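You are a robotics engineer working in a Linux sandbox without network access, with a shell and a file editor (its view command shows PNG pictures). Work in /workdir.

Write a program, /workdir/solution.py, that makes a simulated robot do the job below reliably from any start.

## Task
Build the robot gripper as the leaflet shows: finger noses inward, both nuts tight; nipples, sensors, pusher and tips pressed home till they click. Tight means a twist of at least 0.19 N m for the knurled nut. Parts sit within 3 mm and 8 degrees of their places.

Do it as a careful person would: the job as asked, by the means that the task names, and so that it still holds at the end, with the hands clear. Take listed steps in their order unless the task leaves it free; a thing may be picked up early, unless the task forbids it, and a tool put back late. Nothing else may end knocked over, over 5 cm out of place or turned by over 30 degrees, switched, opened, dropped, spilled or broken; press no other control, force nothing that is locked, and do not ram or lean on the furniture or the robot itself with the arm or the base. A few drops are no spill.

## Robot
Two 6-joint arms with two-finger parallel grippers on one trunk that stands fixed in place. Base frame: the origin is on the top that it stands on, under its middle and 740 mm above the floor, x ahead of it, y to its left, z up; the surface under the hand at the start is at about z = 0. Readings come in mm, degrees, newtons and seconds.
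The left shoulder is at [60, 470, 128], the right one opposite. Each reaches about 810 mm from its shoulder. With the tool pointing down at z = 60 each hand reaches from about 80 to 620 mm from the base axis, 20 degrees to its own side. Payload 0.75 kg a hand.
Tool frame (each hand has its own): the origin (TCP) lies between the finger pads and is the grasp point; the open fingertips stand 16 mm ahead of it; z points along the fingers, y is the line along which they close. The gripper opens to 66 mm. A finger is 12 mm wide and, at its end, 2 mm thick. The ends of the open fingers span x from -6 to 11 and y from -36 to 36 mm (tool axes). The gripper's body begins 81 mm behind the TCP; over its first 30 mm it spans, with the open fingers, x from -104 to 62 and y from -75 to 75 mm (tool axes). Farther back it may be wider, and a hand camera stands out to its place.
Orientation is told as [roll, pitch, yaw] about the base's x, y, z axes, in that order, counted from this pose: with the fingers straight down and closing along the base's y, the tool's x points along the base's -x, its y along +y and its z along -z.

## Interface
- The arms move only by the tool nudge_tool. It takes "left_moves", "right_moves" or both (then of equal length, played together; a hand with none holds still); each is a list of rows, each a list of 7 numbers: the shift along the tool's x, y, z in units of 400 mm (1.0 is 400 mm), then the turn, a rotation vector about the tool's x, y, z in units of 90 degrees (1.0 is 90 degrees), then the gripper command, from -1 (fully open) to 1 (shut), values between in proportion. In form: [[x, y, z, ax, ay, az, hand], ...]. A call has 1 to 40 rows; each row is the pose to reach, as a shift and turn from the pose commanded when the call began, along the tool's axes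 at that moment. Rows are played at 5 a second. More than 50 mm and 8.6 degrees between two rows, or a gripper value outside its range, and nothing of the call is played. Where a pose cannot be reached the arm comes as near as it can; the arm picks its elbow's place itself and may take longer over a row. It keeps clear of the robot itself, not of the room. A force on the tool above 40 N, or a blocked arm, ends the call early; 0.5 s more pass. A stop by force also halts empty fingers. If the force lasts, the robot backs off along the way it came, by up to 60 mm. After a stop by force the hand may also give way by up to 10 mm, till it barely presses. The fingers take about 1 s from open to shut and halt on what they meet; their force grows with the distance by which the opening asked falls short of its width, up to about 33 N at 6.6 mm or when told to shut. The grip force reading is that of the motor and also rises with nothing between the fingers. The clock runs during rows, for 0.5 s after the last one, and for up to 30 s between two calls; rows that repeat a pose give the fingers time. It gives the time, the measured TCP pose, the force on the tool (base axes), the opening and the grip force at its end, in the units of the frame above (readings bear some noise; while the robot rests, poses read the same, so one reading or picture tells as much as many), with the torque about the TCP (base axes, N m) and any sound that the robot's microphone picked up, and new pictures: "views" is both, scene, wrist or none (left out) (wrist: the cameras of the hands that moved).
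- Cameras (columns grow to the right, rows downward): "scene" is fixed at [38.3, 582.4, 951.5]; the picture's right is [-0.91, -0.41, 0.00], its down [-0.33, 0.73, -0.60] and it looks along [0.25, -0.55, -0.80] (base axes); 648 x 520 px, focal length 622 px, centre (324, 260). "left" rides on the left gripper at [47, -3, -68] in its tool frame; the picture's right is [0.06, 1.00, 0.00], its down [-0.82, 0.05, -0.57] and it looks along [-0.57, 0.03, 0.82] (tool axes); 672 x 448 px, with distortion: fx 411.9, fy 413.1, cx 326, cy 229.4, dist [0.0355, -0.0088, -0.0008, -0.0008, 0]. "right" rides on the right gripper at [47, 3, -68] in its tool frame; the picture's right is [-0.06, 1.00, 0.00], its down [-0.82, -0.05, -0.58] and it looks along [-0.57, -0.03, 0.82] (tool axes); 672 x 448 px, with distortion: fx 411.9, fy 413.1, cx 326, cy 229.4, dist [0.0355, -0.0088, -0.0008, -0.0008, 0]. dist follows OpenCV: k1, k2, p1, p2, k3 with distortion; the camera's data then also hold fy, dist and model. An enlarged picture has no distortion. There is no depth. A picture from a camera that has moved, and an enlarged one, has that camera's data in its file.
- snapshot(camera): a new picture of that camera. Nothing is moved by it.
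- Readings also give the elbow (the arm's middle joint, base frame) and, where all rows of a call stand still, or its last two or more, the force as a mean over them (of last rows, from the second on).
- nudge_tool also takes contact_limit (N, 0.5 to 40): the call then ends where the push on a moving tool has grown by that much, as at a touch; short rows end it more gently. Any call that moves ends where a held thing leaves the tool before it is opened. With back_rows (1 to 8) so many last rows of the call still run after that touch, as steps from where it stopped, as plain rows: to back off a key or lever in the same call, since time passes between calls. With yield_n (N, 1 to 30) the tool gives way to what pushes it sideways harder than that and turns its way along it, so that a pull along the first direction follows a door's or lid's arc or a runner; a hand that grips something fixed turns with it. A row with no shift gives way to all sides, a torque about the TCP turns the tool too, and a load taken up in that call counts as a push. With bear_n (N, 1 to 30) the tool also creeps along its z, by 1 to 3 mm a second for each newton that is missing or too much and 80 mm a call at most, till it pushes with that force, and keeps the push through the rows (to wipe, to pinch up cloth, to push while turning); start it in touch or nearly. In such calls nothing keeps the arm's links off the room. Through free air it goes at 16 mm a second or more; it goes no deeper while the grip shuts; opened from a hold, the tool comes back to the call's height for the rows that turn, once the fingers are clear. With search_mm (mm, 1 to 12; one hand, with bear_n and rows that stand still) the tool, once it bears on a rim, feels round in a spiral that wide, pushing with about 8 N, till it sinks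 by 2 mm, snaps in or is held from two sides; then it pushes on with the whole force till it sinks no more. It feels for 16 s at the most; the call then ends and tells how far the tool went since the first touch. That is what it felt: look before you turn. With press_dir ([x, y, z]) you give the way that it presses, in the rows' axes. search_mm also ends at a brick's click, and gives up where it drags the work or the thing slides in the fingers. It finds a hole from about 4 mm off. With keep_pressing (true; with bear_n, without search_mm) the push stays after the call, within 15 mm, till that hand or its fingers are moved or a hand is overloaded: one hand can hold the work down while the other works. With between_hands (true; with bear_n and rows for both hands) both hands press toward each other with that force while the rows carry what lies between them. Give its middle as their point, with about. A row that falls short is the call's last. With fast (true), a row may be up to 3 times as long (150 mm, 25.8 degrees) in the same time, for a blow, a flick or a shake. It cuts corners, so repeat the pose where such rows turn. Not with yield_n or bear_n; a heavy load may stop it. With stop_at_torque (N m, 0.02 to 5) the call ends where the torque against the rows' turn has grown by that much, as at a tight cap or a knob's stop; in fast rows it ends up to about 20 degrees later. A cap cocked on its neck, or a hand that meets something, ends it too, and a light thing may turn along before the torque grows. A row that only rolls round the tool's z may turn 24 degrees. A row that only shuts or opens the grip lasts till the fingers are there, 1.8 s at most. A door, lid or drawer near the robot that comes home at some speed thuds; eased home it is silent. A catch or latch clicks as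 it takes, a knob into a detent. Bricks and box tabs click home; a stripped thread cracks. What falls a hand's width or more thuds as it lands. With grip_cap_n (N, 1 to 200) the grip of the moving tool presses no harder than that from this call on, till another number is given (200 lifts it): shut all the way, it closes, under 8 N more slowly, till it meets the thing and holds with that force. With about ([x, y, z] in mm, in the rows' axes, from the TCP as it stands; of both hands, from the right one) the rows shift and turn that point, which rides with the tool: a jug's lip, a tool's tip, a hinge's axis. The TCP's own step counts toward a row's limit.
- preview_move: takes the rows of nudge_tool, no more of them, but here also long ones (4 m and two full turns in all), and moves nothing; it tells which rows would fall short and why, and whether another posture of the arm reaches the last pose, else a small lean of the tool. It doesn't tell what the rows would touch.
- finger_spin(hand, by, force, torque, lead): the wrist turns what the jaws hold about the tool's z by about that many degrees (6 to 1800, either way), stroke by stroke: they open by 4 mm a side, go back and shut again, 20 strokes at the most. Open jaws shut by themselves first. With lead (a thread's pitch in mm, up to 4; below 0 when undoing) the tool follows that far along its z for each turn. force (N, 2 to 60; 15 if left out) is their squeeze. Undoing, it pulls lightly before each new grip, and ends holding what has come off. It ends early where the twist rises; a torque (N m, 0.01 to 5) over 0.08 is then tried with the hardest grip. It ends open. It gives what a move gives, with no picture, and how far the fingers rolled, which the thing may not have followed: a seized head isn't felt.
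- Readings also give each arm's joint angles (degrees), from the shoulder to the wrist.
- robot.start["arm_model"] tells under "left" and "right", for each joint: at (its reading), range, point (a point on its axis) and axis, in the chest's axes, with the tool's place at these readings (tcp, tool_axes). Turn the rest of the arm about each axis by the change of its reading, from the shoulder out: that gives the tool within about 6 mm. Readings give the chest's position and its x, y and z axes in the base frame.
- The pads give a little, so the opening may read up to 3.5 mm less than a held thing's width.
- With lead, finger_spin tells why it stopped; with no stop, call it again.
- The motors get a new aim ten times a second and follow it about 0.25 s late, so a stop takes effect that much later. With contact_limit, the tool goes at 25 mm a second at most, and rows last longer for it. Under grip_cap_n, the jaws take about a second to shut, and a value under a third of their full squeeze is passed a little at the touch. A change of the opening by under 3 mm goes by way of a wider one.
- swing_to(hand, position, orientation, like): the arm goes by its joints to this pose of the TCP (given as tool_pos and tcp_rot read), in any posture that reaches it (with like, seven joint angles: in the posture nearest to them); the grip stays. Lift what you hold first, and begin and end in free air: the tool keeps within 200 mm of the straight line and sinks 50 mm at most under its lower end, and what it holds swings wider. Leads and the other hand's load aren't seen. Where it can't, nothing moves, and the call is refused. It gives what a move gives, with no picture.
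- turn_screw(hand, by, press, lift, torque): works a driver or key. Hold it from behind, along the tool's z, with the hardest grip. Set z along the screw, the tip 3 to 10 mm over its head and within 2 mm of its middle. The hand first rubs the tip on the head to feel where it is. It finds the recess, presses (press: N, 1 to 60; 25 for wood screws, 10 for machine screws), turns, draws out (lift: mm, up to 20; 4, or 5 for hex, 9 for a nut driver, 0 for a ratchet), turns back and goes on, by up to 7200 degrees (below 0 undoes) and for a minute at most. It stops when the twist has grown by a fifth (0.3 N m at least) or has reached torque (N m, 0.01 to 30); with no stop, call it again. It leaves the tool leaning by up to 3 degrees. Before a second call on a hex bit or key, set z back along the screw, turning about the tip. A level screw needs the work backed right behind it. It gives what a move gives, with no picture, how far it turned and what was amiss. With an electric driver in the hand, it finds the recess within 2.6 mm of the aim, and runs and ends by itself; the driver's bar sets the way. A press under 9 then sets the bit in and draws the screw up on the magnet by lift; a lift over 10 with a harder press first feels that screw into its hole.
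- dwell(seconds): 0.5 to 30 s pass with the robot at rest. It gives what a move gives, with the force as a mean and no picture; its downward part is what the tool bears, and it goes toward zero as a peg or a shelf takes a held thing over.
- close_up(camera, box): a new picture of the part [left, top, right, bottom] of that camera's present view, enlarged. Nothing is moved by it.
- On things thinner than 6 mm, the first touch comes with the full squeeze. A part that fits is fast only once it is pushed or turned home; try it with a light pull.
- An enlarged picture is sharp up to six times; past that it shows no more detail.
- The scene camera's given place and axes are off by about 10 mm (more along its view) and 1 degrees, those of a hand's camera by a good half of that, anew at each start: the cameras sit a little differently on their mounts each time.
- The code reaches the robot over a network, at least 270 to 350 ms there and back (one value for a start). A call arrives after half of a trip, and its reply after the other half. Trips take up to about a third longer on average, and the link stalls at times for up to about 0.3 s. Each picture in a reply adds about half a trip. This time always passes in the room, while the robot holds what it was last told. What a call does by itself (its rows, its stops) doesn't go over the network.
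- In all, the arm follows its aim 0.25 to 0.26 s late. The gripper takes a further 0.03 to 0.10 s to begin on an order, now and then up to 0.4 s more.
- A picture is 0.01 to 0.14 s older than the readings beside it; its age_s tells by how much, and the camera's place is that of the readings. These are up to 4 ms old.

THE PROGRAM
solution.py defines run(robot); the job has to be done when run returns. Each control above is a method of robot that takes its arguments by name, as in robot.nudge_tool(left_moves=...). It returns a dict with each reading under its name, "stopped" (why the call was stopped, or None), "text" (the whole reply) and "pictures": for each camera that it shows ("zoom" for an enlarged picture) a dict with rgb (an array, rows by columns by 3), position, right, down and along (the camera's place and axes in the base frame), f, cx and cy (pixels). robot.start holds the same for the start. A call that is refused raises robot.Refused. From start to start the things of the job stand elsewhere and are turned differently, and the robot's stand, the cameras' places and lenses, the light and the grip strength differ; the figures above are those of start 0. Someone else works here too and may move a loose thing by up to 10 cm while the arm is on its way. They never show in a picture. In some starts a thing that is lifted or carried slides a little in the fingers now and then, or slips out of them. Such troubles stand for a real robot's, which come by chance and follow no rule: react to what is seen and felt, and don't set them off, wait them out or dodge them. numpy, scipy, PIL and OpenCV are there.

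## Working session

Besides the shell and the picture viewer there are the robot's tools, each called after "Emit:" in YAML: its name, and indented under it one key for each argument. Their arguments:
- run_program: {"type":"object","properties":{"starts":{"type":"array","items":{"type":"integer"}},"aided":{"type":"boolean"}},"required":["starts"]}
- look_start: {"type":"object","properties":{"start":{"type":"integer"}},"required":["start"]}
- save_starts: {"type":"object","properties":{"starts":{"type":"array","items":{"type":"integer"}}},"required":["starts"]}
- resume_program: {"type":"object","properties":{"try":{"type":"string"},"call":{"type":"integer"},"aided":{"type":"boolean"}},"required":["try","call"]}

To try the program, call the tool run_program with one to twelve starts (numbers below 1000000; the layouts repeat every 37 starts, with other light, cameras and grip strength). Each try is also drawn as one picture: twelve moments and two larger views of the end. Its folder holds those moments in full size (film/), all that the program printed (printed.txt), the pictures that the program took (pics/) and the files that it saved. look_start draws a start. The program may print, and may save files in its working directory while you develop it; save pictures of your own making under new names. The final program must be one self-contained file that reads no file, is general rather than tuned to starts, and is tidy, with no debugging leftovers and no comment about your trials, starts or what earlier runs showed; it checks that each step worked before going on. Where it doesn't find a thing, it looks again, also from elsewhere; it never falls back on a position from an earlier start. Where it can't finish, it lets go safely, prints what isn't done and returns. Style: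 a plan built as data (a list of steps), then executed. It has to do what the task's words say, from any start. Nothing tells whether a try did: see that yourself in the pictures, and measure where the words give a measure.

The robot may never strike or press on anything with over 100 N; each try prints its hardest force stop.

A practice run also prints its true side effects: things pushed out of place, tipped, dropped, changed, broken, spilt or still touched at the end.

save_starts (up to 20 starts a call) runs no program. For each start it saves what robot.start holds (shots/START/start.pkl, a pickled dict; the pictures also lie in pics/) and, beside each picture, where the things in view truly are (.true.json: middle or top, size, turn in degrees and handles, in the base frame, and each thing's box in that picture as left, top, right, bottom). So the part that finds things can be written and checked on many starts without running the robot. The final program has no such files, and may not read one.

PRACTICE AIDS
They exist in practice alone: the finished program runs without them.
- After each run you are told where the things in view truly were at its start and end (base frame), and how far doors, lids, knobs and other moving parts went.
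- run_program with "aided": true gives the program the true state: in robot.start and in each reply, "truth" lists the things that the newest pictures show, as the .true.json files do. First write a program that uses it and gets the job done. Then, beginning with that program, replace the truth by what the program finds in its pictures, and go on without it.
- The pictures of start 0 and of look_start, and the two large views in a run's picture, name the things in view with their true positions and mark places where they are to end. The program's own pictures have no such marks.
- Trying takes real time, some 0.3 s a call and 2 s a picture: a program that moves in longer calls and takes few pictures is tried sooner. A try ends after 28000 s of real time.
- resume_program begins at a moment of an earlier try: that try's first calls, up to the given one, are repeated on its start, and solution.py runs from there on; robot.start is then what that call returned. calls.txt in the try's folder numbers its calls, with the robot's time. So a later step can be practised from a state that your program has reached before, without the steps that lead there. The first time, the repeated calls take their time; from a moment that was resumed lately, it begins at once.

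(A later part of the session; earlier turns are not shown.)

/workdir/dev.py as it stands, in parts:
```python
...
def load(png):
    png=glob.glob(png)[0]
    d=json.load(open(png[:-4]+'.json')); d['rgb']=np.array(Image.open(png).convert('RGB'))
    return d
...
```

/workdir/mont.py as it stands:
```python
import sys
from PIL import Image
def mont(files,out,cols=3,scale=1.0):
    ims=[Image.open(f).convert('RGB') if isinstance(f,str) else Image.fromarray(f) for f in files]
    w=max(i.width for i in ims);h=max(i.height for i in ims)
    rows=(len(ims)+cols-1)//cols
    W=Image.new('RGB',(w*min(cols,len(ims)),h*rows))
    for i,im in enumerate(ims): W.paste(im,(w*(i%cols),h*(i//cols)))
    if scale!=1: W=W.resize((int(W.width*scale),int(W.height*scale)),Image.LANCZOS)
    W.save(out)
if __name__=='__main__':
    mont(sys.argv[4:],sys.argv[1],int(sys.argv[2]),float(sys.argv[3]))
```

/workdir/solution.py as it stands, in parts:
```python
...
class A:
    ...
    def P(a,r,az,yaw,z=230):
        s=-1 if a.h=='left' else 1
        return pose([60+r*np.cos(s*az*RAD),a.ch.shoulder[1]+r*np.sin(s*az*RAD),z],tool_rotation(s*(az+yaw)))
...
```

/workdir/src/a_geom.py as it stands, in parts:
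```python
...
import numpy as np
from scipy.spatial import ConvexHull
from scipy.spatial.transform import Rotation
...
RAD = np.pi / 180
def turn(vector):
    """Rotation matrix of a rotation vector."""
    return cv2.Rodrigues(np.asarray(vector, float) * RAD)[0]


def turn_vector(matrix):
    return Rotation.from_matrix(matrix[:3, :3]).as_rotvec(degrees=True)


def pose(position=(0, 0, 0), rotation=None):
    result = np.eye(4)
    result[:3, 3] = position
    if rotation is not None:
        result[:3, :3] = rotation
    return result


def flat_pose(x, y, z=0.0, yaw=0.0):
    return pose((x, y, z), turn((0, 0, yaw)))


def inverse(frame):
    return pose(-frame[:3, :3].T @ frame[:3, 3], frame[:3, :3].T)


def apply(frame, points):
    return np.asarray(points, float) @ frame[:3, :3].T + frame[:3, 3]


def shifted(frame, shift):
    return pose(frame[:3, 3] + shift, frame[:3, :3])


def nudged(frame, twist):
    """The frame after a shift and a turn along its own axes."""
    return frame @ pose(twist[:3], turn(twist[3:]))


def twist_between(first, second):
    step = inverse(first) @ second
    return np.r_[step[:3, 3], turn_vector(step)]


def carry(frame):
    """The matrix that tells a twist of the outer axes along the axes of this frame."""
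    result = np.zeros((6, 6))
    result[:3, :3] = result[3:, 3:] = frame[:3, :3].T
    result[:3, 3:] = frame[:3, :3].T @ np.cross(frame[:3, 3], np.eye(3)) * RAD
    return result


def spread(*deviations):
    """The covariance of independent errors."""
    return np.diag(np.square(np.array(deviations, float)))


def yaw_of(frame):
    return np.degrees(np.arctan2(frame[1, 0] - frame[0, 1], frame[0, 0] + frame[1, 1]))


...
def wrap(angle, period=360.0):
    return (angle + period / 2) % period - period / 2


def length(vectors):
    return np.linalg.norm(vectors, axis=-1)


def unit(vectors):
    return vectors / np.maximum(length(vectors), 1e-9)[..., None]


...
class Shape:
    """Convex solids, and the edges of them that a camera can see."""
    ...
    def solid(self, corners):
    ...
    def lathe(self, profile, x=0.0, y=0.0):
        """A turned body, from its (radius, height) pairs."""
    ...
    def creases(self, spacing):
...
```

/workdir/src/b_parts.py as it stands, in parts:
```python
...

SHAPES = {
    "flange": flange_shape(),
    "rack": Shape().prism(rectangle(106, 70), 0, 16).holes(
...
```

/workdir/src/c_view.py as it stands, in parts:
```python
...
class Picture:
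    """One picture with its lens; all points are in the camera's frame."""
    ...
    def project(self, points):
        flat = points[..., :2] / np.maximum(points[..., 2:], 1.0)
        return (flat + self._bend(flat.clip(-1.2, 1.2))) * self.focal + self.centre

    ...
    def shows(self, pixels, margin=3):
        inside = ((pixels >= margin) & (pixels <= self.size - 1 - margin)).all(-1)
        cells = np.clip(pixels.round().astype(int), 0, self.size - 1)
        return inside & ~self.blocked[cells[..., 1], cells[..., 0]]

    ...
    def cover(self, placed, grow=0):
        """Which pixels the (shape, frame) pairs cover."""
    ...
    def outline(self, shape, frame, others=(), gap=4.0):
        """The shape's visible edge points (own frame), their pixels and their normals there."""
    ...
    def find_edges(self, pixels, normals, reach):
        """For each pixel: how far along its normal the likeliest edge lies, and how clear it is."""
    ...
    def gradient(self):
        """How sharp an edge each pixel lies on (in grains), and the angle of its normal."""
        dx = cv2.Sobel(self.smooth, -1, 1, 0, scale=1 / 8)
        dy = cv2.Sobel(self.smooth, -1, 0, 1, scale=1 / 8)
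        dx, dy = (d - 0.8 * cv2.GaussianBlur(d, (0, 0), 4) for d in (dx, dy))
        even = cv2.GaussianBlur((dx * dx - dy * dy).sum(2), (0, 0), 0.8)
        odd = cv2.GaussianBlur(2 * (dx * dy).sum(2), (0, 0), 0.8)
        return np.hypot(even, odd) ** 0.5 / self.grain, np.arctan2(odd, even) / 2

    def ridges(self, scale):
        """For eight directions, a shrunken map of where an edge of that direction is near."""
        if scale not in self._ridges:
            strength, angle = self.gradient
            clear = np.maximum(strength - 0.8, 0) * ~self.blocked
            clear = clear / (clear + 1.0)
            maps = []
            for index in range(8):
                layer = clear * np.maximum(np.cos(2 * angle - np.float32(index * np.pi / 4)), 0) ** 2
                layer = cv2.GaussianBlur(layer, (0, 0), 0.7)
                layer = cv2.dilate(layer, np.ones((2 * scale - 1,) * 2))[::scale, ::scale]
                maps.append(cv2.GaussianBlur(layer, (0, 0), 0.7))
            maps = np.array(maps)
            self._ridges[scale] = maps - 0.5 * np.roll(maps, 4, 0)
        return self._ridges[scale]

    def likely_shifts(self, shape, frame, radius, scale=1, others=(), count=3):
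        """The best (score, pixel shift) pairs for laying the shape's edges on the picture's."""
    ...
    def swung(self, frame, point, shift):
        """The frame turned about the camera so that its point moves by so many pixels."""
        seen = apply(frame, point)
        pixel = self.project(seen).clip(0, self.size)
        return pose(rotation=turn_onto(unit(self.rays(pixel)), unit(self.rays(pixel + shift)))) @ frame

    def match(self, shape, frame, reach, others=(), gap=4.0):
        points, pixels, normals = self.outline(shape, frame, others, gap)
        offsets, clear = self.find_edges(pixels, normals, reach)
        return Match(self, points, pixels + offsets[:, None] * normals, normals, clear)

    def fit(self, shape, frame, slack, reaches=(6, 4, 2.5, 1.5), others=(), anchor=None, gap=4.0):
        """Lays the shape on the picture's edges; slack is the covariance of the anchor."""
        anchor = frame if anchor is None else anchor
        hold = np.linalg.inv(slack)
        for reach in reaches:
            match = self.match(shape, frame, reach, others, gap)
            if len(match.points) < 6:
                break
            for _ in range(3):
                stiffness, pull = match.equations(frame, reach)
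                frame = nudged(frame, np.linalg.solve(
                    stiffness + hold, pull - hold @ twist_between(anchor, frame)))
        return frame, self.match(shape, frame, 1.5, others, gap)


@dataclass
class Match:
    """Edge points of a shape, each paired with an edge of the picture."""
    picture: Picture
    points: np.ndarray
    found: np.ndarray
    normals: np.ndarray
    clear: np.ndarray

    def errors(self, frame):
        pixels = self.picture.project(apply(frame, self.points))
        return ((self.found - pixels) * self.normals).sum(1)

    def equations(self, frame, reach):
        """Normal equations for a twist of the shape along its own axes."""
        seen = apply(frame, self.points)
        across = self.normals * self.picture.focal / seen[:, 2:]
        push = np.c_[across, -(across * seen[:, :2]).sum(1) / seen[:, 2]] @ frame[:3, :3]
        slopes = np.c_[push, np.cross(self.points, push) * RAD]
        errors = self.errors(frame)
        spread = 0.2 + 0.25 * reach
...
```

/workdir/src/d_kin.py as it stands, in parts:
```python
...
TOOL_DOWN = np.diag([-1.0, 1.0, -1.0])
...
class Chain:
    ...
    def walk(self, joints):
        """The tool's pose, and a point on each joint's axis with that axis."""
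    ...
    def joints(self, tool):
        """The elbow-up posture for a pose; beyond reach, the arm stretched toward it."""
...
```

View /tmp/a.png

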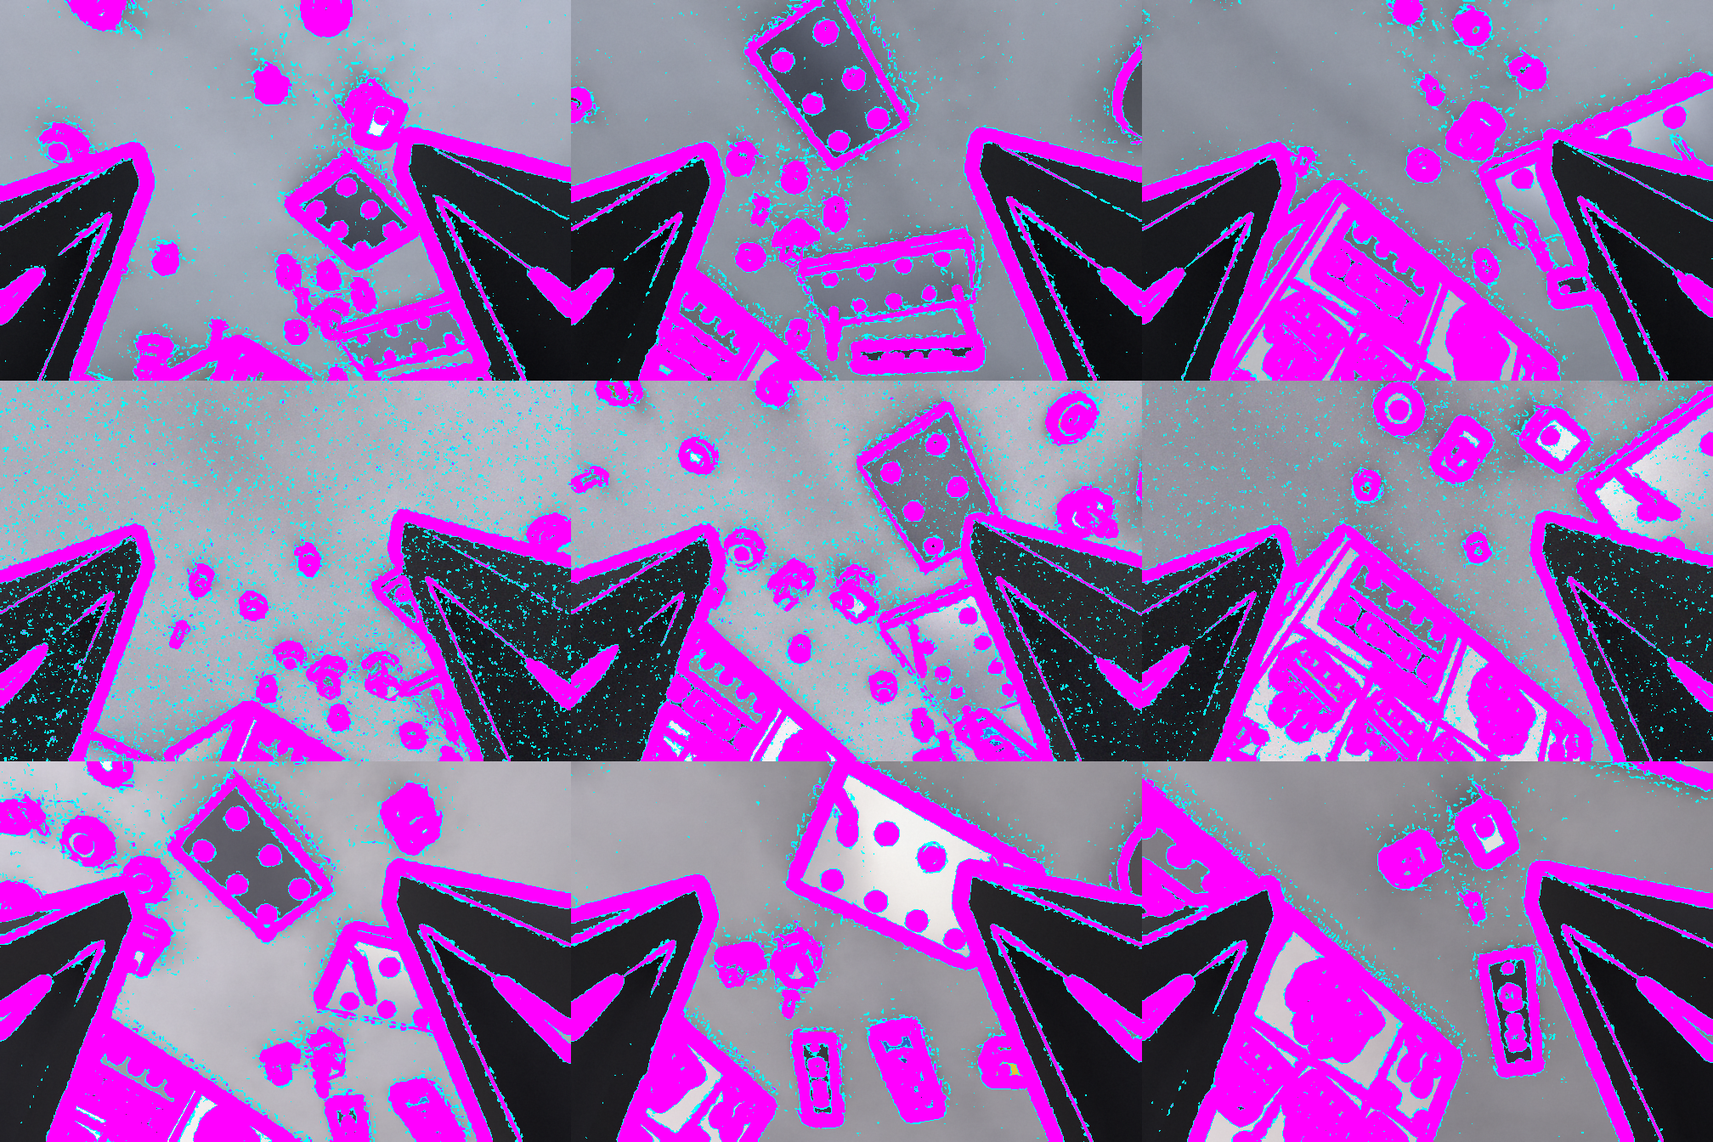

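```bash
cd /workdir && python3 - <<'E'
s=open('src/c_view.py').read()
a=s.index("        dx, dy = (d - 0.8");b=s.index("    def ridges")
s=s[:a]+'''        broad = np.hypot(*(length(cv2.GaussianBlur(d, (0, 0), 4)) for d in (dx, dy)))
        even = cv2.GaussianBlur((dx * dx - dy * dy).sum(2), (0, 0), 0.8)
        odd = cv2.GaussianBlur(2 * (dx * dy).sum(2), (0, 0), 0.8)
        return (np.hypot(even, odd) ** 0.5 - broad) / self.grain, np.arctan2(odd, even) / 2

'''+s[b:]
open('src/c_view.py','w').write(s)

s=open('src/b_parts.py').read()
s+='''SYMMETRY = {"flange": 360, "leaflet": 360, "finger": 360, "rack": 180, "housing": 180, "guide": 180,
            "cover": 180, "slide": 180, "nipple": 60}
LARGE = {"flange": 1, "rack": 1, "housing": 1, "guide": 1, "cover": 1}
SMALL = {"sensor": 2, "nipple": 2, "ring": 1, "pin": 2, "piston": 1, "slide": 2, "pusher": 1,
         "nut": 2, "finger": 2, "tip": 2}
'''
s=s.replace('''SHAPES = {
''','''def leaflet_shape():
    shape = Shape()
    face = np.array([(0, -210, 0), (0, 210, 0), (130, 210, 282), (130, -210, 282)], float)
    shape.lines += zip(face, np.roll(face, 1, 0))
    return shape.solid(np.r_[face, face[:2] + (195, 0, 0)])


SHAPES = {
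    "leaflet": leaflet_shape(),
    "trunk": Shape().lathe([(56, 0), (56, 90), (30, 90), (30, 600)]),
    "mount": Shape().lathe([(112, 0), (112, 12), (85, 12), (85, 150)]),
''')
open('src/b_parts.py','w').write(s)

s=open('src/d_kin.py').read()
s+='''
    def weight(self, joints):
        """The torque (N m) that the arm's own weight puts on each joint."""
        tool, points, axes = self.walk(joints)
        torques = np.zeros(6)
        for centre, mass, carriers in (((points[1] + points[2]) / 2, 0.8, 2),
                                       ((points[2] + points[3]) / 2, 0.7, 3),
                                       (points[3] + 90 * tool[:3, 2], 0.9, 6)):
            torques[:carriers] -= np.cross(axes, centre - points)[:carriers, 2] * mass * 9.81e-3
        return torques


def jaws_shape(opening):
    """The gripper's fingers in the tool's frame, with the edges that outline them to the camera."""
    blade = np.array([(-25.7, 6.6, -50), (-1.9, -0.08, 15.47), (8.11, -0.08, 15.47),
                      (8.11, 1.53, 15.47), (14.15, 15.12, -15), (21.1, 30.7, -50),
                      (-1.9, 1.53, 15.47), (-25.7, 30.7, -50), (21.1, 6.6, -50)])
    root = np.array([(x, y, z) for x, z in ((16, -30), (26, -46), (-20, -30), (26, -55))
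                     for y in (12, 70)])
    shape = Shape()
    for side in (1, -1):
        corners = (blade + (0, opening / 2, 0)) * (1, side, 1)
        shape.lines += zip(corners[:4], corners[1:5])
        shape.solid(corners).solid((root + (0, opening / 2, 0)) * (1, side, 1))
    return shape


class TrueChain(Chain):
    """An arm with the errors that its readings do not show.

    These are six joint offsets, the give of four joints under weight, the sideways offset of the
    last joint, and the twist of the camera on its mount.
    """

    DOUBTS = np.r_[[3.0] * 6, 0.7, 0.7, 2, 2, 3, 1.5, 4, 5, 7, 0.5, 0.5, 0.5]

    def __init__(self, shoulder, mount):
        super().__init__(shoulder)
        self.given_mount = mount
        self.errors = np.zeros(len(self.DOUBTS))

    @property
    def mount(self):
        return nudged(self.given_mount, self.errors[12:])

    def _bent(self, joints):
        return self.errors[:6] + np.r_[0, self.errors[6:10], 0] * self.weight(joints)

    def _offset(self, roll):
        return turn((0, 0, -roll)) @ np.r_[self.errors[10:12], 0]

    def true_tool(self, joints):
        """Where the tool is at these readings."""
        true = joints + self._bent(joints)
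        return self.tool(true) @ pose(self._offset(true[5]))

    def readings_for(self, tool):
        """What the joints read when the tool truly is at this pose."""
        true = self.joints(tool @ pose(-self._offset(self.joints(tool)[5])))
        return true - self._bent(true - self._bent(true - self._bent(true)))

    def camera(self, joints):
        return self.true_tool(joints) @ self.mount

    def camera_slopes(self, joints):
        """The camera's twist for one unit of each error."""
        true = joints + self._bent(joints)
        _, points, axes = self.walk(true)
        turns = carry(self.camera(joints)) @ np.c_[np.cross(points, axes) * RAD, axes].T
        aside = carry(flat_pose(0, 0, 0, true[5]) @ self.mount)[:, :2]
        return np.c_[turns, (turns * self.weight(joints))[:, 1:5], aside, np.eye(6)]

'''
open('src/d_kin.py','w').write(s.replace("\n\n\n    def weight","\n\n    def weight"))
E
cat > src/e_world.py <<'E'

# ---------------------------------------------------------------- the map of the table

JITTER = spread(0.3, 0.3, 0.3, 0.1, 0.1, 0.1)
FLAT = [0, 1, 5]


@dataclass(eq=False)
class Thing:
    kind: str
    place: np.ndarray

    @property
    def shape(self):
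        return SHAPES[self.kind]

    @property
    def spot(self):
        return self.place[:2, 3]


class Shot(Picture):
    """A picture of a hand camera, with the readings that go with it."""

    def __init__(self, data, chain, joints, opening):
        super().__init__(data)
        self.chain, self.joints = chain, joints
        self.jaws = jaws_shape(opening)
        self.blocked = self.cover([(self.jaws, inverse(chain.mount))], 5)
        self.sightings = {}
        self.refresh()

    def refresh(self):
        self.camera = self.chain.camera(self.joints)
        self.slopes = self.chain.camera_slopes(self.joints)

    def frame(self, thing):
        return inverse(self.camera) @ thing.place

    def ground(self, pixels, height=0.0):
        """Where the pixels' rays come down to this height."""
        rays = self.rays(pixels) @ self.camera[:3, :3].T
        return self.camera[:3, 3] + rays * (height - self.camera[2, 3]) / np.minimum(rays[..., 2:], -0.05)

    def share(self, thing):
        """How much of the thing lies in the free part of the picture."""
        seen = apply(self.frame(thing), thing.shape.creases(4.0)[:, :3])
        return float(np.mean(self.shows(self.project(seen)) & (seen[:, 2] > 15)))

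    def before(self, thing, things):
        """The (shape, frame) pairs of the things that may hide some of this one."""
        ray = apply(self.frame(thing), thing.shape.middle)
        others = [(other.shape, self.frame(other)) for other in things if other is not thing]
        return [(shape, frame) for shape, frame in others
                if length(np.cross(unit(ray), apply(frame, shape.middle))) < shape.radius + thing.shape.radius]


class Map:
    """The places of the things and the errors of the arms, fitted to all sightings together."""

    def __init__(self, chains):
        self.chains = list(chains)
        self.things, self.shots, self.jaw_sightings = [], [], []
        self.adjust()

    def columns(self):
        sizes = [len(chain.errors) for chain in self.chains] + [3] * len(self.things)
        blocks = np.split(np.arange(sum(sizes)), np.cumsum(sizes)[:-1])
        return dict(zip(self.chains + self.things, blocks)), sum(sizes)

    def adjust(self, rounds=2):
        self.index, size = self.columns()
        for _ in range(rounds):
            stiffness, pull = np.eye(size) / 30 ** 2, np.zeros(size)
            for columns, slopes, weights, errors in self._terms():
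                stiffness[np.ix_(columns, columns)] += slopes.T @ weights @ slopes
                pull[columns] += slopes.T @ weights @ errors
            self.covariance = np.linalg.inv(stiffness)
            step = self.covariance @ pull
            for chain in self.chains:
                chain.errors = chain.errors + step[self.index[chain]]
            for thing in self.things:
                x, y, yaw = step[self.index[thing]]
                thing.place = thing.place @ flat_pose(x, y, 0, yaw)
            for shot in self.shots:
                shot.refresh()

    def _terms(self):
        for chain in self.chains:
            yield self.index[chain], np.eye(len(chain.errors)), np.diag(chain.DOUBTS ** -2), -chain.errors
        for chain, frame, weights in self.jaw_sightings:
            yield (self.index[chain][12:], -carry(inverse(chain.mount)), weights,
                   twist_between(inverse(chain.mount), frame))
        for shot in self.shots:
            if shot.sightings:
                yield self._shot_term(shot)

    def _shot_term(self, shot):
        things = list(shot.sightings)
        by_camera = np.vstack([-carry(shot.frame(thing)) for thing in things])
        errors = [twist_between(shot.frame(thing), shot.sightings[thing][0]) for thing in things]
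        trust = [shot.sightings[thing][1] for thing in things]
        weights = block_diag(*trust)
        for _ in range(3):
            gain = np.linalg.solve(by_camera.T @ weights @ by_camera + np.linalg.inv(JITTER), by_camera.T @ weights)
            rests = errors - (by_camera @ gain @ np.ravel(errors)).reshape(-1, 6)
            reduced = weights - weights @ by_camera @ gain
            weights = block_diag(*(own / (1 + rest @ own @ rest / 30) for own, rest in zip(trust, rests)))
        columns = np.concatenate([self.index[item] for item in [shot.chain] + things])
        slopes = np.c_[by_camera @ shot.slopes, np.kron(np.eye(len(things)), np.eye(6)[:, FLAT])]
        return columns, slopes, reduced, np.ravel(errors)

    def slack(self, shot, thing):
        """The covariance of where the thing is expected in the shot."""
        by_camera = -carry(shot.frame(thing))
        columns, slopes = self.index[shot.chain], by_camera @ shot.slopes
        own = spread(20, 20, 0.1, 0.05, 0.05, 15)
        if thing in self.index:
            columns, slopes = np.r_[columns, self.index[thing]], np.c_[slopes, np.eye(6)[:, FLAT]]
            own = spread(0.5, 0.5, 0.1, 0.05, 0.05, 0.5)
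        return (slopes @ self.covariance[np.ix_(columns, columns)] @ slopes.T
                + by_camera @ JITTER @ by_camera.T + own)

    def see_jaws(self, data, chain, opening):
        """Finds from the fingers' outline how the camera sits on its mount."""
        picture, shape = Picture(data), jaws_shape(opening)
        anchor = inverse(chain.mount)
        slack = carry(anchor) @ spread(*chain.DOUBTS[12:]) @ carry(anchor).T
        fits = []
        for depth in range(-15, 16, 5):
            frame = shifted(anchor, (0, 0, depth))
            for _, shift in picture.likely_shifts(shape, frame, 70, 3, count=1):
                moved = shifted(frame, np.r_[shift * frame[2, 3] / picture.focal, 0])
                moved, match = picture.fit(shape, moved, slack, (14, 10, 6, 4, 2.5, 1.5), anchor=anchor)
                fits.append((match.quality(moved), moved, match))
        quality, frame, match = max(fits, key=lambda fit: fit[0])
        if quality > 0.5:
            self.jaw_sightings.append((chain, frame, match.equations(frame, 1.5)[0]))
            self.adjust()
        return quality

    def sight(self, shot, thing):
        """Looks for the thing where the map expects it, and notes it if it shows well."""
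        shot.sightings.pop(thing, None)
        if shot.share(thing) > (0.3 if thing.kind in LARGE else 0.7):
            found = shot.seek(thing.shape, shot.frame(thing), self.slack(shot, thing), shot.before(thing, self.things))
            if found.quality > 0.6:
                shot.sightings[thing] = found.sighting()
E
python3 - <<'E'
s=open('/workdir/src/a_geom.py').read()
s=s.replace("from scipy.spatial import ConvexHull","from scipy.linalg import block_diag\nfrom scipy.spatial import ConvexHull")
open('/workdir/src/a_geom.py','w').write(s)
s=open('/workdir/src/c_view.py').read()
a=s.index("    def match(self");
s=s[:a]+'''    def match(self, shape, frame, reach, others=(), gap=4.0):
        points, pixels, normals = self.outline(shape, frame, others, gap)
        offsets, clear = self.find_edges(pixels, normals, reach)
        return Match(self, frame, points, pixels + offsets[:, None] * normals, normals, clear)

    def fit(self, shape, frame, slack, reaches=(6, 4, 2.5, 1.5), others=(), anchor=None):
        """Lays the shape on the picture's edges; slack is the covariance of the anchor."""
        anchor = frame if anchor is None else anchor
        hold = np.linalg.inv(slack)
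        for reach in reaches:
            match = self.match(shape, frame, reach, others)
            if len(match.points) < 6:
                break
            for _ in range(3):
                stiffness, pull = match.equations(frame, reach)
                frame = nudged(frame, np.linalg.solve(
                    stiffness + hold, pull - hold @ twist_between(anchor, frame)))
        return self.match(shape, frame, 1.5, others)

    def seek(self, shape, frame, slack, others=(), yaws=None, tries=2):
        """The best match of the shape within three deviations of where it is expected."""
        zoom = self.focal[0] / max(apply(frame, shape.middle)[2], 60)
        radius = 3 * np.sqrt(np.linalg.eigvalsh(slack[:3, :3])[-1]) * zoom
        scale = int(np.clip(min(radius / 12, shape.radius * zoom / 20), 1, 4))
        step = np.degrees((2 + 2 * scale) / (shape.radius * zoom))
        span = min(2.5 * np.sqrt(slack[5, 5]), 180) if yaws is None else yaws / 2
        count = round(span / step) if shape.lines else 0
        guesses = []
        for yaw in np.arange(-count, count + 1) * step:
            turned = frame @ flat_pose(0, 0, 0, yaw)
            guesses += [(score, turned, shift)
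                        for score, shift in self.likely_shifts(shape, turned, radius, scale, others, 2)]
        best = self.fit(shape, frame, slack, (3, 2, 1.5), others)
        for _, turned, shift in sorted(guesses, key=lambda guess: -guess[0])[:tries]:
            reaches = (12, 8, 5, 3, 2, 1.5)[4 - scale:]
            match = self.fit(shape, self.swung(turned, shape.middle, shift), slack, reaches, others, turned)
            best = max(best, match, key=lambda option: option.evidence)
        return best


@dataclass
class Match:
    """Edge points of a shape laid at a frame, each paired with an edge of the picture."""
    picture: Picture
    frame: np.ndarray
    points: np.ndarray
    found: np.ndarray
    normals: np.ndarray
    clear: np.ndarray

    def errors(self, frame):
        pixels = self.picture.project(apply(frame, self.points))
        return ((self.found - pixels) * self.normals).sum(1)

    def equations(self, frame, reach):
        """Normal equations for a twist of the shape along its own axes."""
        seen = apply(frame, self.points)
        across = self.normals * self.picture.focal / seen[:, 2:]
        push = np.c_[across, -(across * seen[:, :2]).sum(1) / seen[:, 2]] @ frame[:3, :3]
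        slopes = np.c_[push, np.cross(self.points, push) * RAD]
        errors = self.errors(frame)
        scatter = 0.2 + 0.25 * reach
        weights = self.clear / (1 + (errors / scatter) ** 2) ** 1.5 / (1.5 * scatter) ** 2
        return slopes.T @ (slopes * weights[:, None]), slopes.T @ (weights * errors)

    def sighting(self):
        """The frame that the picture alone tells, and how firmly it tells each of six ways."""
        stiffness, pull = self.equations(self.frame, 1.5)
        return nudged(self.frame, np.linalg.solve(stiffness + 0.1 * np.eye(6), pull)), stiffness

    @cached_property
    def quality(self):
        """The share of the expected edges that the picture bears out."""
        if len(self.points) < 6:
            return 0.0
        near = np.exp(-0.5 * (self.errors(self.frame) / 0.9) ** 2)
        return float(np.mean(np.minimum(self.clear / 0.35, 1) * near))

    @property
    def evidence(self):
        return (self.quality - 0.4) * np.sqrt(len(self.points))

'''
open('/workdir/src/c_view.py','w').write(s)
s=open('/workdir/src/e_world.py').read()
a=s.index("                moved, match = picture.fit");b=s.index("    def sight(self")
s=s[:a]+'''                fits.append(picture.fit(shape, moved, slack, (14, 10, 6, 4, 2.5, 1.5), anchor=anchor))
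        best = max(fits, key=lambda match: match.quality)
        if best.quality > 0.5:
            self.jaw_sightings.append((chain, *best.sighting()))
            self.adjust()
        return best.quality

'''+s[b:]
open('/workdir/src/e_world.py','w').write(s)
E
cat > sv.py <<'E'
from dev import *
import time
MOUNTS={'left':pose([47.07,-2.95,-68.92],turn([-28.07,-26.45,83.61])),'right':pose([46.98,2.85,-68.22],turn([-26.86,-28.53,90.2]))}
NAMES={'gripper flange':'flange','yellow housing':'housing','blue guide plate':'guide','black cover plate':'cover','green sensor':'sensor','brass hose nipple':'nipple','orange cushion ring':'ring','dowel pin':'pin','piston':'piston','jaw slide':'slide','gripper finger':'finger'}
def meas(r,h): return pose(r[h+'_tool_pos'],Rotation.from_euler('xyz',r[h+'_tcp_rot'],degrees=True).as_matrix()@TOOL_DOWN)
def setup(s):
    L,sc=pickle.load(open(f'runs/008_start{s}/log.pkl','rb'))
    ch={h:TrueChain([60,y,128],MOUNTS[h]) for h,y in(('left',470),('right',-470))}
    M=Map(ch.values());T={}
    for h in L:
        E=[e['r'] for e in L[h] if e['r']['pictures']]
        q=[M.see_jaws(r['pictures'][h],ch[h],r[h+'_opening']) for r in E[:2]]
        for r in E:
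            M.shots.append(Shot(r['pictures'][h],ch[h],ch[h].joints(meas(r,h)),r[h+'_opening']))
            for t in r['truth']: T[tuple(t['centre'])]=t
    TT=[]
    for t in T.values():
        k=NAMES.get(t['name'],t['name'].split()[-1]);P=flat_pose(*t['centre'][:2],0,t['yaw'])
        TT.append(Thing(k,P@pose([-4.35,0,0]) if k=='finger' else P))
    return M,ch,TT,sc
if __name__=='__main__':
  for s in map(int,sys.argv[1:]):
    t0=time.time();M,ch,TT,sc=setup(s);print('setup',time.time()-t0,len(M.jaw_sightings))
    M.things=[Thing(t.kind,t.place@flat_pose(10,-10,0,2)) for t in TT if t.kind in LARGE];M.adjust()
    for p in range(3):
        for sh in M.shots:
            for t in M.things: M.sight(sh,t)
            if p==0 and sh.sightings: M.adjust()
        M.adjust(3);print([len(sh.sightings) for sh in M.shots],time.time()-t0)
        for c in ch.values(): print(c.errors)
        if p==0:
            M.things+=[Thing(t.kind,t.place.copy()) for t in TT if t.kind in SMALL];M.adjust();n=36+12;M.covariance[n:,n:]/=400
    for a,b in zip(M.things,[t for t in TT if t.kind in LARGE]+[t for t in TT if t.kind in SMALL]): print(a.kind,a.spot,a.spot-b.spot,round(wrap(yaw_of(a.place)-yaw_of(b.place)),1),sum(a in sh.sightings for sh in M.shots))
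    print(np.sqrt(np.diag(M.covariance))[:36].reshape(2,-1))
    print([int(t[3]@t[2]@t[3]) for t in M._terms()])
E
python3 sv.py 1 6
```

```text
setup 1.6377649307250977 4
[2, 4, 2, 1, 2, 2, 1, 0, 1, 1, 1, 1, 2, 2, 0, 1, 1, 2, 3, 0, 0, 0, 0, 2, 4, 3, 0, 2] 8.37435507774353
[ 0.15  0.12 -0.19  1.41  2.18  2.32  0.01  0.04  0.09  0.61 -0.22 -0.15  0.39  7.   -5.65  0.47  0.39 -0.26]
[ 0.03  0.42 -0.33  1.48 -0.54 -4.25 -0.01 -0.04 -0.07  0.47  1.04  0.2  -1.74  4.02 -3.53 -0.03 -0.42  0.68]
[2, 8, 5, 3, 7, 5, 1, 0, 2, 4, 8, 6, 3, 8, 5, 9, 4, 4, 8, 7, 3, 1, 1, 5, 8, 7, 4, 8] 14.302515268325806
[ 0.14  0.17 -0.36  1.5   2.21  2.31  0.01  0.07  0.08  0.58 -0.25 -0.53  0.42  6.99 -5.65  0.47  0.37 -0.26]
[ 0.04  0.15 -0.16  1.43 -0.66 -4.21  0.   -0.02 -0.12  0.44  0.55  0.26 -1.82  4.04 -3.53 -0.01 -0.38  0.69]
[2, 8, 5, 3, 7, 6, 1, 0, 2, 5, 8, 6, 4, 8, 5, 9, 4, 5, 9, 7, 3, 1, 3, 5, 8, 7, 4, 9] 18.46135425567627
[ 0.14  0.16 -0.37  1.51  2.2   2.31  0.01  0.08  0.08  0.56 -0.19 -0.61  0.42  6.98 -5.65  0.46  0.38 -0.26]
[ 0.05  0.15 -0.33  1.43 -0.65 -4.19  0.    0.03 -0.12  0.56  0.45  0.24 -1.83  4.04 -3.53 -0.02 -0.37  0.69]
flange [361.17 145.11] [-2.83  4.11] 0.5 15
housing [177.68 150.19] [-3.32  2.19] 0.8 13
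guide [394.51 386.92] [-5.49  4.92] 0.4 6
cover [228.25 344.58] [-4.75  2.58] 0.5 6
pin [ 225.92 -342.62] [1.92 2.38] -2.6 4
pin [ 509.19 -281.18] [2.19 5.82] -0.6 4
ring [466.73  19.  ] [-1.27  5.  ] -2.7 10
piston [148.   -11.04] [-1.    1.96] -1.5 10
slide [448.06 -62.44] [-0.94  4.56] 0.2 8
slide [308.05  10.22] [-0.95  3.22] 0.4 12
finger [ 335.09 -198.87] [0.42 3.51] 0.9 5
nipple [ 580.74 -203.49] [0.74 6.51] 5.9 7
nipple [ 186.49 -141.19] [0.49 1.81] -7.9 11
sensor [ 553.86 -110.2 ] [-0.14  5.8 ] -4.7 7
sensor [252.32 104.68] [-2.68  2.68] -3.7 13
nut [ 384.07 -270.31] [1.07 4.69] -14.2 4
finger [468.78 166.92] [-3.34  5.51] 0.2 9
[[0.07 0.16 1.83 0.04 0.07 0.08 0.01 0.5  1.98 1.8  0.58 0.52 0.07 0.06 0.04 0.04 0.04 0.02]
 [0.07 0.17 1.83 0.04 0.08 0.08 0.01 0.49 1.99 1.87 0.66 0.54 0.07 0.06 0.04 0.04 0.04 0.02]]
[5, 5, 1, 2, 1, 1, 6, 12, 15, 8, 7, 6, 7, 2, 3, 12, 8, 13, 10, 13, 9, 11, 11, 12, 10, 2, 0, 3, 5, 10, 14, 14, 12]
setup 1.6733253002166748 4
[1, 3, 3, 1, 2, 1, 0, 0, 0, 1, 1, 1, 3, 2, 0, 1, 1, 3, 2, 0, 0, 0, 0, 1, 3, 2, 1, 1] 7.665179491043091
[-1.   -0.17 -0.58  4.51  0.39 -2.29  0.02  0.19 -0.2   1.33 -1.22  0.12 -2.24  2.44 -8.74 -0.19  0.31 -0.17]
[ 0.34 -0.   -0.09  0.25 -1.5   0.48 -0.   -0.06 -0.01  1.03 -0.24  0.14  0.98 -2.04  5.14  0.89  0.11 -0.07]
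[2, 7, 8, 7, 8, 2, 0, 0, 1, 3, 7, 6, 6, 4, 1, 7, 3, 4, 6, 2, 0, 0, 2, 5, 7, 3, 7, 8] 13.39247179031372
[-1.07 -0.24 -0.48  4.5   0.45 -2.28  0.03  0.17 -0.29  1.46 -1.26  0.19 -2.21  2.45 -8.74 -0.19  0.3  -0.17]
[ 0.42  0.03 -0.09  0.21 -1.56  0.61 -0.   -0.04  0.21  1.    0.32  0.56  0.92 -2.08  5.14  0.86  0.14 -0.06]
[2, 7, 8, 7, 8, 2, 0, 0, 1, 3, 7, 6, 6, 4, 2, 10, 3, 4, 7, 2, 1, 0, 3, 5, 8, 3, 7, 8] 17.460172653198242
[-1.04 -0.24 -0.54  4.51  0.43 -2.27  0.03  0.19 -0.28  1.43 -1.3   0.22 -2.22  2.44 -8.74 -0.19  0.3  -0.17]
[ 0.49 -0.07 -0.24  0.22 -1.58  0.65  0.    0.02  0.13  1.26 -0.36 -0.28  0.91 -2.08  5.14  0.85  0.15 -0.06]
flange [310.18  85.49] [1.18 3.49] 0.7 18
housing [ 42.49 280.02] [-0.51  2.02] 0.8 4
guide [340.01 450.1 ] [-0.99  5.1 ] 0.8 3
cover [347.45 237.99] [0.45 3.99] 0.7 10
pin [ 492.36 -110.17] [3.36 4.83] -0.5 8
pin [367.77 -78.33] [2.77 3.67] -4.0 13
ring [ 144.8  -306.77] [4.8  3.23] 9.9 2
piston [154.18  48.76] [1.18 2.76] -24.8 8
slide [ 251.94 -424.21] [6.94 2.79] 0.1 1
slide [366.55 -25.6 ] [2.55 4.4 ] 0.6 13
finger [ 168.07 -223.51] [4.38 3.18] 0.5 4
finger [ 588.88 -143.11] [3.77 5.69] 0.2 4
nipple [ 209.91 -297.55] [4.91 2.45] -0.3 3
nipple [451.99 102.51] [0.99 5.51] -0.3 10
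sensor [ 342.57 -132.9 ] [3.57 4.1 ] 4.3 8
sensor [305.58 -39.28] [2.58 3.72] -1.0 12
nut [ 381.44 -383.95] [6.44 4.05] 6.9 3
[[0.07 0.16 1.81 0.05 0.07 0.08 0.01 0.49 1.98 1.85 0.62 0.54 0.08 0.07 0.05 0.04 0.04 0.02]
 [0.08 0.2  1.84 0.05 0.08 0.08 0.02 0.5  1.98 1.88 0.69 0.59 0.08 0.06 0.04 0.04 0.05 0.02]]
[6, 4, 1, 1, 2, 3, 6, 9, 21, 15, 8, 3, 0, 3, 9, 18, 26, 4, 1, 35, 14, 16, 14, 12, 0, 4, 6, 17, 7, 26, 18]
```

```bash
cd /workdir && cat > an9.py <<'E'
from sv import *
for s in (1,6):
    M,ch,TT,sc=setup(s)
    M.things=[Thing(t.kind,t.place.copy()) for t in TT if t.kind in LARGE];M.adjust()
    for p in range(2):
        for sh in M.shots:
            for t in M.things: M.sight(sh,t)
            if p==0 and sh.sightings: M.adjust()
        M.adjust(3)
        if p==0:
            M.things+=[Thing(t.kind,t.place.copy()) for t in TT if t.kind in SMALL];M.adjust();n=36+12;M.covariance[n:,n:]/=100
    fl=[t for t in M.things if t.kind=='flange'][0]
    E=[e['r'] for e in pickle.load(open(f'runs/006_start{s}/log.pkl','rb'))[1][7:] if e['r']['pictures']]
    S=[Shot(r['pictures']['left'],ch['left'],ch['left'].joints(meas(r,'left')),r['left_opening']) for r in E]
    for p in range(2):
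      R=[]
      for sh in S:
        m=sh.seek(fl.shape,sh.frame(fl),spread(3,3,3,1,1,1));W=sh.camera@m.frame
        R.append(np.r_[W[:3,3]-fl.place[:3,3],turn_vector(W@inverse(fl.place))])
        if p==0:
            if s==1: print(sh.joints.round(),int(sh.camera[2,3]),round(m.quality,2),R[-1])
            sh.sightings[fl]=m.sighting()
      print(np.mean(R,0),np.std(R,0),ch['left'].errors)
      M.shots+=S;M.adjust(3)
E
python3 an9.py
```

```text
[-47.   3.  89.   0.  90.   0.] 294 0.86 [ 0.36 -0.04 -1.28 -0.23 -0.62 -0.11]
[-47.  11.  92.   0.  78.   0.] 223 0.9 [-0.06  0.14 -0.07  0.03 -0.09 -0.03]
[-50.  12.  92.   0.  78. -33.] 218 0.89 [-0.39  0.14  0.4  -0.04  0.09 -0.03]
[-52.  16.  85.   0.  80. -75.] 214 0.9 [-0.46  0.64  0.12  0.09  0.02 -0.08]
[ -53.   22.   74.    0.   85. -115.] 222 0.92 [-0.85  0.66  0.09  0.18  0.11  0.05]
[-53.  18.  84.   0.  80. -76.] 211 0.9 [-0.33  0.34  0.26  0.05  0.05 -0.06]
[-51.  13.  91.   0.  78. -33.] 214 0.91 [-0.25  0.15  0.43  0.01  0.09 -0.03]
[-48.  12.  92.   0.  78.  -1.] 216 0.9 [-0.09 -0.01  0.31  0.04 -0.1  -0.03]
[-47. -13. 122.  -0.  53.   0.] 206 0.86 [-1.17  0.94 -0.06  0.18  0.12  0.01]
[-48. -43. 147.   1.  42.  -1.] 190 0.87 [-0.84  2.41 -0.67  0.23 -0.03  0.2 ]
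[-47.  11.  93.   0.  77.  -0.] 219 0.9 [-0.05 -0.17 -0.01  0.01 -0.15 -0.07]
[-47.  24.  73.  -0.  96.  -0.] 233 0.93 [ 0.21 -0.69 -0.07 -0.05 -0.15 -0.09]
[-47.  12.  92.   0.  78.  -0.] 216 0.89 [-0.25 -0.07  0.02  0.03 -0.11 -0.07]
[-45.  12.  91.   0.  78.  32.] 219 0.91 [-0.53 -0.27  0.04  0.01 -0.   -0.01]
[-28.  -9. 115. -16.  63.  55.] 221 0.86 [-0.93  0.09 -0.08 -0.02  0.05  0.11]
[-42.  16.  85.   0.  80.  75.] 217 0.92 [-0.98 -0.41 -0.04 -0.16  0.01  0.02]
[-42.  22.  74.   0.  85. 115.] 224 0.89 [-1.14 -0.26 -0.27 -0.13  0.2  -0.  ]
[-42.  18.  84.   0.  80.  75.] 213 0.89 [-1.15 -0.61 -0.1  -0.13  0.03  0.03]
[-44.  13.  90.   0.  78.  33.] 216 0.91 [-0.49 -0.33  0.3   0.07 -0.01 -0.1 ]
[-47.  12.  92.   0.  77.   0.] 216 0.91 [-0.32 -0.1   0.3  -0.02 -0.08 -0.02]
[-77.  -7. 114.  25.  68. -79.] 215 0.91 [-0.34  0.48  0.19  0.14 -0.34 -0.03]
[-0.48  0.14 -0.01  0.01 -0.04 -0.02] [0.43 0.65 0.37 0.11 0.17 0.07] [ 0.12  0.17 -0.41  1.49  2.2   2.3   0.01  0.09  0.06  0.56 -0.16 -0.45  0.44  6.99 -5.65  0.47  0.37 -0.26]
[-0.05  0.02  0.05 -0.01 -0.02 -0.  ] [0.33 0.31 0.39 0.07 0.15 0.07] [ 0.14  0.42 -0.34  1.49  2.22  2.26 -0.01  0.02  0.15 -0.12  0.55 -0.44  0.52  7.05 -5.66  0.51  0.32 -0.26]
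[ 0.34  0.58 -0.15  0.04 -0.03  0.08] [0.59 1.25 0.62 0.23 0.13 0.09] [-1.06 -0.22 -0.49  4.5   0.44 -2.29  0.03  0.17 -0.3   1.52 -1.17  0.21 -2.22  2.44 -8.74 -0.2   0.3  -0.17]
[ 0.2   0.1   0.1   0.01 -0.04  0.03] [0.31 0.43 0.28 0.11 0.09 0.07] [-1.18 -0.06 -1.    4.53  0.4  -2.43  0.01  0.28  0.35 -0.16 -0.41  0.65 -2.08  2.57 -8.79 -0.12  0.22 -0.17]
```

```bash
cd /workdir && sed -i 's/0.7, 0.7, 2, 2, 3, 1.5, 4, 5, 7/0.1, 0.2, 0.3, 0.3, 1.5, 1.5, 4, 5, 7/' src/d_kin.py && python3 - <<'E'
s=open('/workdir/src/e_world.py').read()
s=s.replace('''

class Map:''','''
    @cached_property
    def grey(self):
        """The colour of the bare table."""
        return np.median(self.smooth[::4, ::4][~self.blocked[::4, ::4]], 0)

    def tint(self, shape, frame):
        """Redness, yellowness and brightness of what the shape covers, against the table's."""
        inside = self.cover([(shape, frame)], -1) & ~self.blocked
        red, green, blue = np.log((np.median(self.smooth[inside], 0) + 8) / (self.grey + 8)) if inside.any() else (0, 0, 0)
        return np.array([red - green, green - blue, green])

    def blobs(self, things, gap):
        """(Spot, width) of each cluster of edges on the table that none of the things explains."""
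        busy = (self.gradient[0] > 2.0) & ~self.blocked
        busy &= ~self.cover([(thing.shape, self.frame(thing)) for thing in things], 5)
        _, labels, stats, _ = cv2.connectedComponentsWithStats(busy.astype(np.uint8))
        busy &= stats[labels, cv2.CC_STAT_AREA] > 10
        brush = cv2.getStructuringElement(cv2.MORPH_ELLIPSE, (gap, gap))
        labels = cv2.connectedComponents(cv2.dilate(busy.astype(np.uint8), brush))[1][busy]
        points = self.ground(np.argwhere(busy)[:, ::-1], 15)
        usable = length(points - self.camera[:3, 3]) < 1.75 * self.camera[2, 3]
        usable &= (points[:, 0] > -80) & (points[:, 0] < 720) & (abs(points[:, 1]) < 600)
        clusters = [points[usable & (labels == label), :2] for label in np.unique(labels[usable])]
        circles = [cv2.minEnclosingCircle(cluster.astype(np.float32)) for cluster in clusters if len(cluster) > 40]
        return [(np.array(spot), 2 * radius) for spot, radius in circles]


class Map:''')
open('/workdir/src/e_world.py','w').write(s)
E
cat > an10.py <<'E'
from sv import *
C={}
for s in map(int,sys.argv[1:]):
    M,ch,TT,sc=setup(s)
    M.things=[Thing(t.kind,t.place.copy()) for t in TT if t.kind in LARGE];M.adjust()
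    for p in range(2):
        for sh in M.shots:
            for t in M.things: M.sight(sh,t)
            if p==0 and sh.sightings: M.adjust()
        M.adjust(3)
        if p==0:
            M.things+=[Thing(t.kind,t.place.copy()) for t in TT if t.kind in SMALL];M.adjust();n=36+12;M.covariance[n:,n:]/=100
    for sh in M.shots:
        for t,(f,H) in sh.sightings.items(): C.setdefault(t.kind,[]).append(np.r_[sh.tint(t.shape,f),sh.match(t.shape,f,1.5).quality])
for k,v in C.items(): print(k,len(v),*np.percentile(v,[0,50,100],axis=0).T)
E
OMP_NUM_THREADS=1 python3 an10.py 1 6 7 > /tmp/o1 & OMP_NUM_THREADS=1 python3 an10.py 10 18 19; wait; cat /tmp/o1
```

```text
cover 25 [0.01 0.01 0.02] [-0.06 -0.04  0.01] [-0.96 -0.87 -0.55] [0.75 0.92 0.97]
flange 52 [-0.03 -0.    0.01] [-0.08 -0.01  0.05] [-0.25  0.12  0.55] [0.75 0.88 0.96]
housing 24 [0.06 0.12 0.15] [0.81 1.12 1.34] [-0.27  0.23  0.33] [0.83 0.97 0.99]
pin 49 [-0.02 -0.01  0.  ] [-0.06 -0.03 -0.02] [-0.44 -0.35 -0.25] [0.72 0.89 0.95]
guide 23 [-0.49 -0.39 -0.27] [-0.65 -0.59 -0.48] [-0.9  -0.47 -0.33] [0.89 0.94 0.97]
nipple 39 [0.11 0.23 0.25] [0.59 0.7  0.74] [-0.46 -0.4   0.28] [0.61 0.75 0.82]
slide 48 [-0.02 -0.01  0.01] [-0.08 -0.04  0.04] [-0.41 -0.2   0.29] [0.64 0.83 0.91]
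finger 41 [-0.04 -0.01  0.01] [-0.05 -0.02  0.06] [-0.3  -0.1   0.43] [0.61 0.72 0.83]
piston 16 [-0.01 -0.01  0.01] [-0.07 -0.04  0.01] [-0.36 -0.17  0.21] [0.71 0.79 0.85]
sensor 38 [-0.61 -0.48 -0.28] [0.19 0.31 0.45] [-0.61 -0.43 -0.17] [0.6  0.73 0.87]
ring 21 [0.31 0.46 0.54] [0.3  0.49 0.7 ] [-0.53 -0.29 -0.02] [0.89 0.94 0.98]
nut 24 [-0.02 -0.01  0.  ] [-0.07 -0.03  0.05] [-0.38 -0.05  0.42] [0.71 0.82 0.91]
guide 23 [-0.49 -0.4  -0.17] [-0.65 -0.6  -0.39] [-0.88 -0.46 -0.15] [0.8  0.94 0.98]
cover 31 [0.01 0.01 0.02] [-0.06 -0.05  0.03] [-0.97 -0.84 -0.46] [0.67 0.91 0.96]
flange 47 [-0.02 -0.    0.  ] [-0.06 -0.01  0.05] [-0.28  0.08  0.54] [0.66 0.85 0.96]
housing 27 [-0.03  0.09  0.17] [0.41 0.92 1.16] [-0.24  0.26  0.35] [0.76 0.96 0.99]
ring 13 [0.37 0.54 0.55] [0.55 0.61 0.71] [-0.62 -0.42 -0.13] [0.91 0.94 0.95]
slide 51 [-0.02 -0.01  0.01] [-0.08 -0.04  0.06] [-0.45 -0.21  0.35] [0.71 0.8  0.9 ]
sensor 40 [-0.59 -0.45 -0.29] [0.16 0.31 0.46] [-0.6  -0.42 -0.19] [0.62 0.71 0.85]
finger 34 [-0.03 -0.    0.  ] [-0.03 -0.02  0.06] [-0.22 -0.12  0.46] [0.66 0.72 0.89]
piston 21 [-0.02 -0.01  0.  ] [-0.06 -0.04  0.03] [-0.3  -0.08  0.41] [0.72 0.78 0.82]
nipple 35 [0.11 0.23 0.27] [0.58 0.71 0.75] [-0.5  -0.41  0.26] [0.63 0.69 0.84]
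pin 41 [-0.02 -0.01  0.  ] [-0.05 -0.03 -0.01] [-0.51 -0.33 -0.2 ] [0.74 0.86 0.95]
nut 8 [-0.01 -0.    0.01] [-0.05 -0.02  0.04] [-0.18  0.02  0.29] [0.68 0.82 0.88]
```

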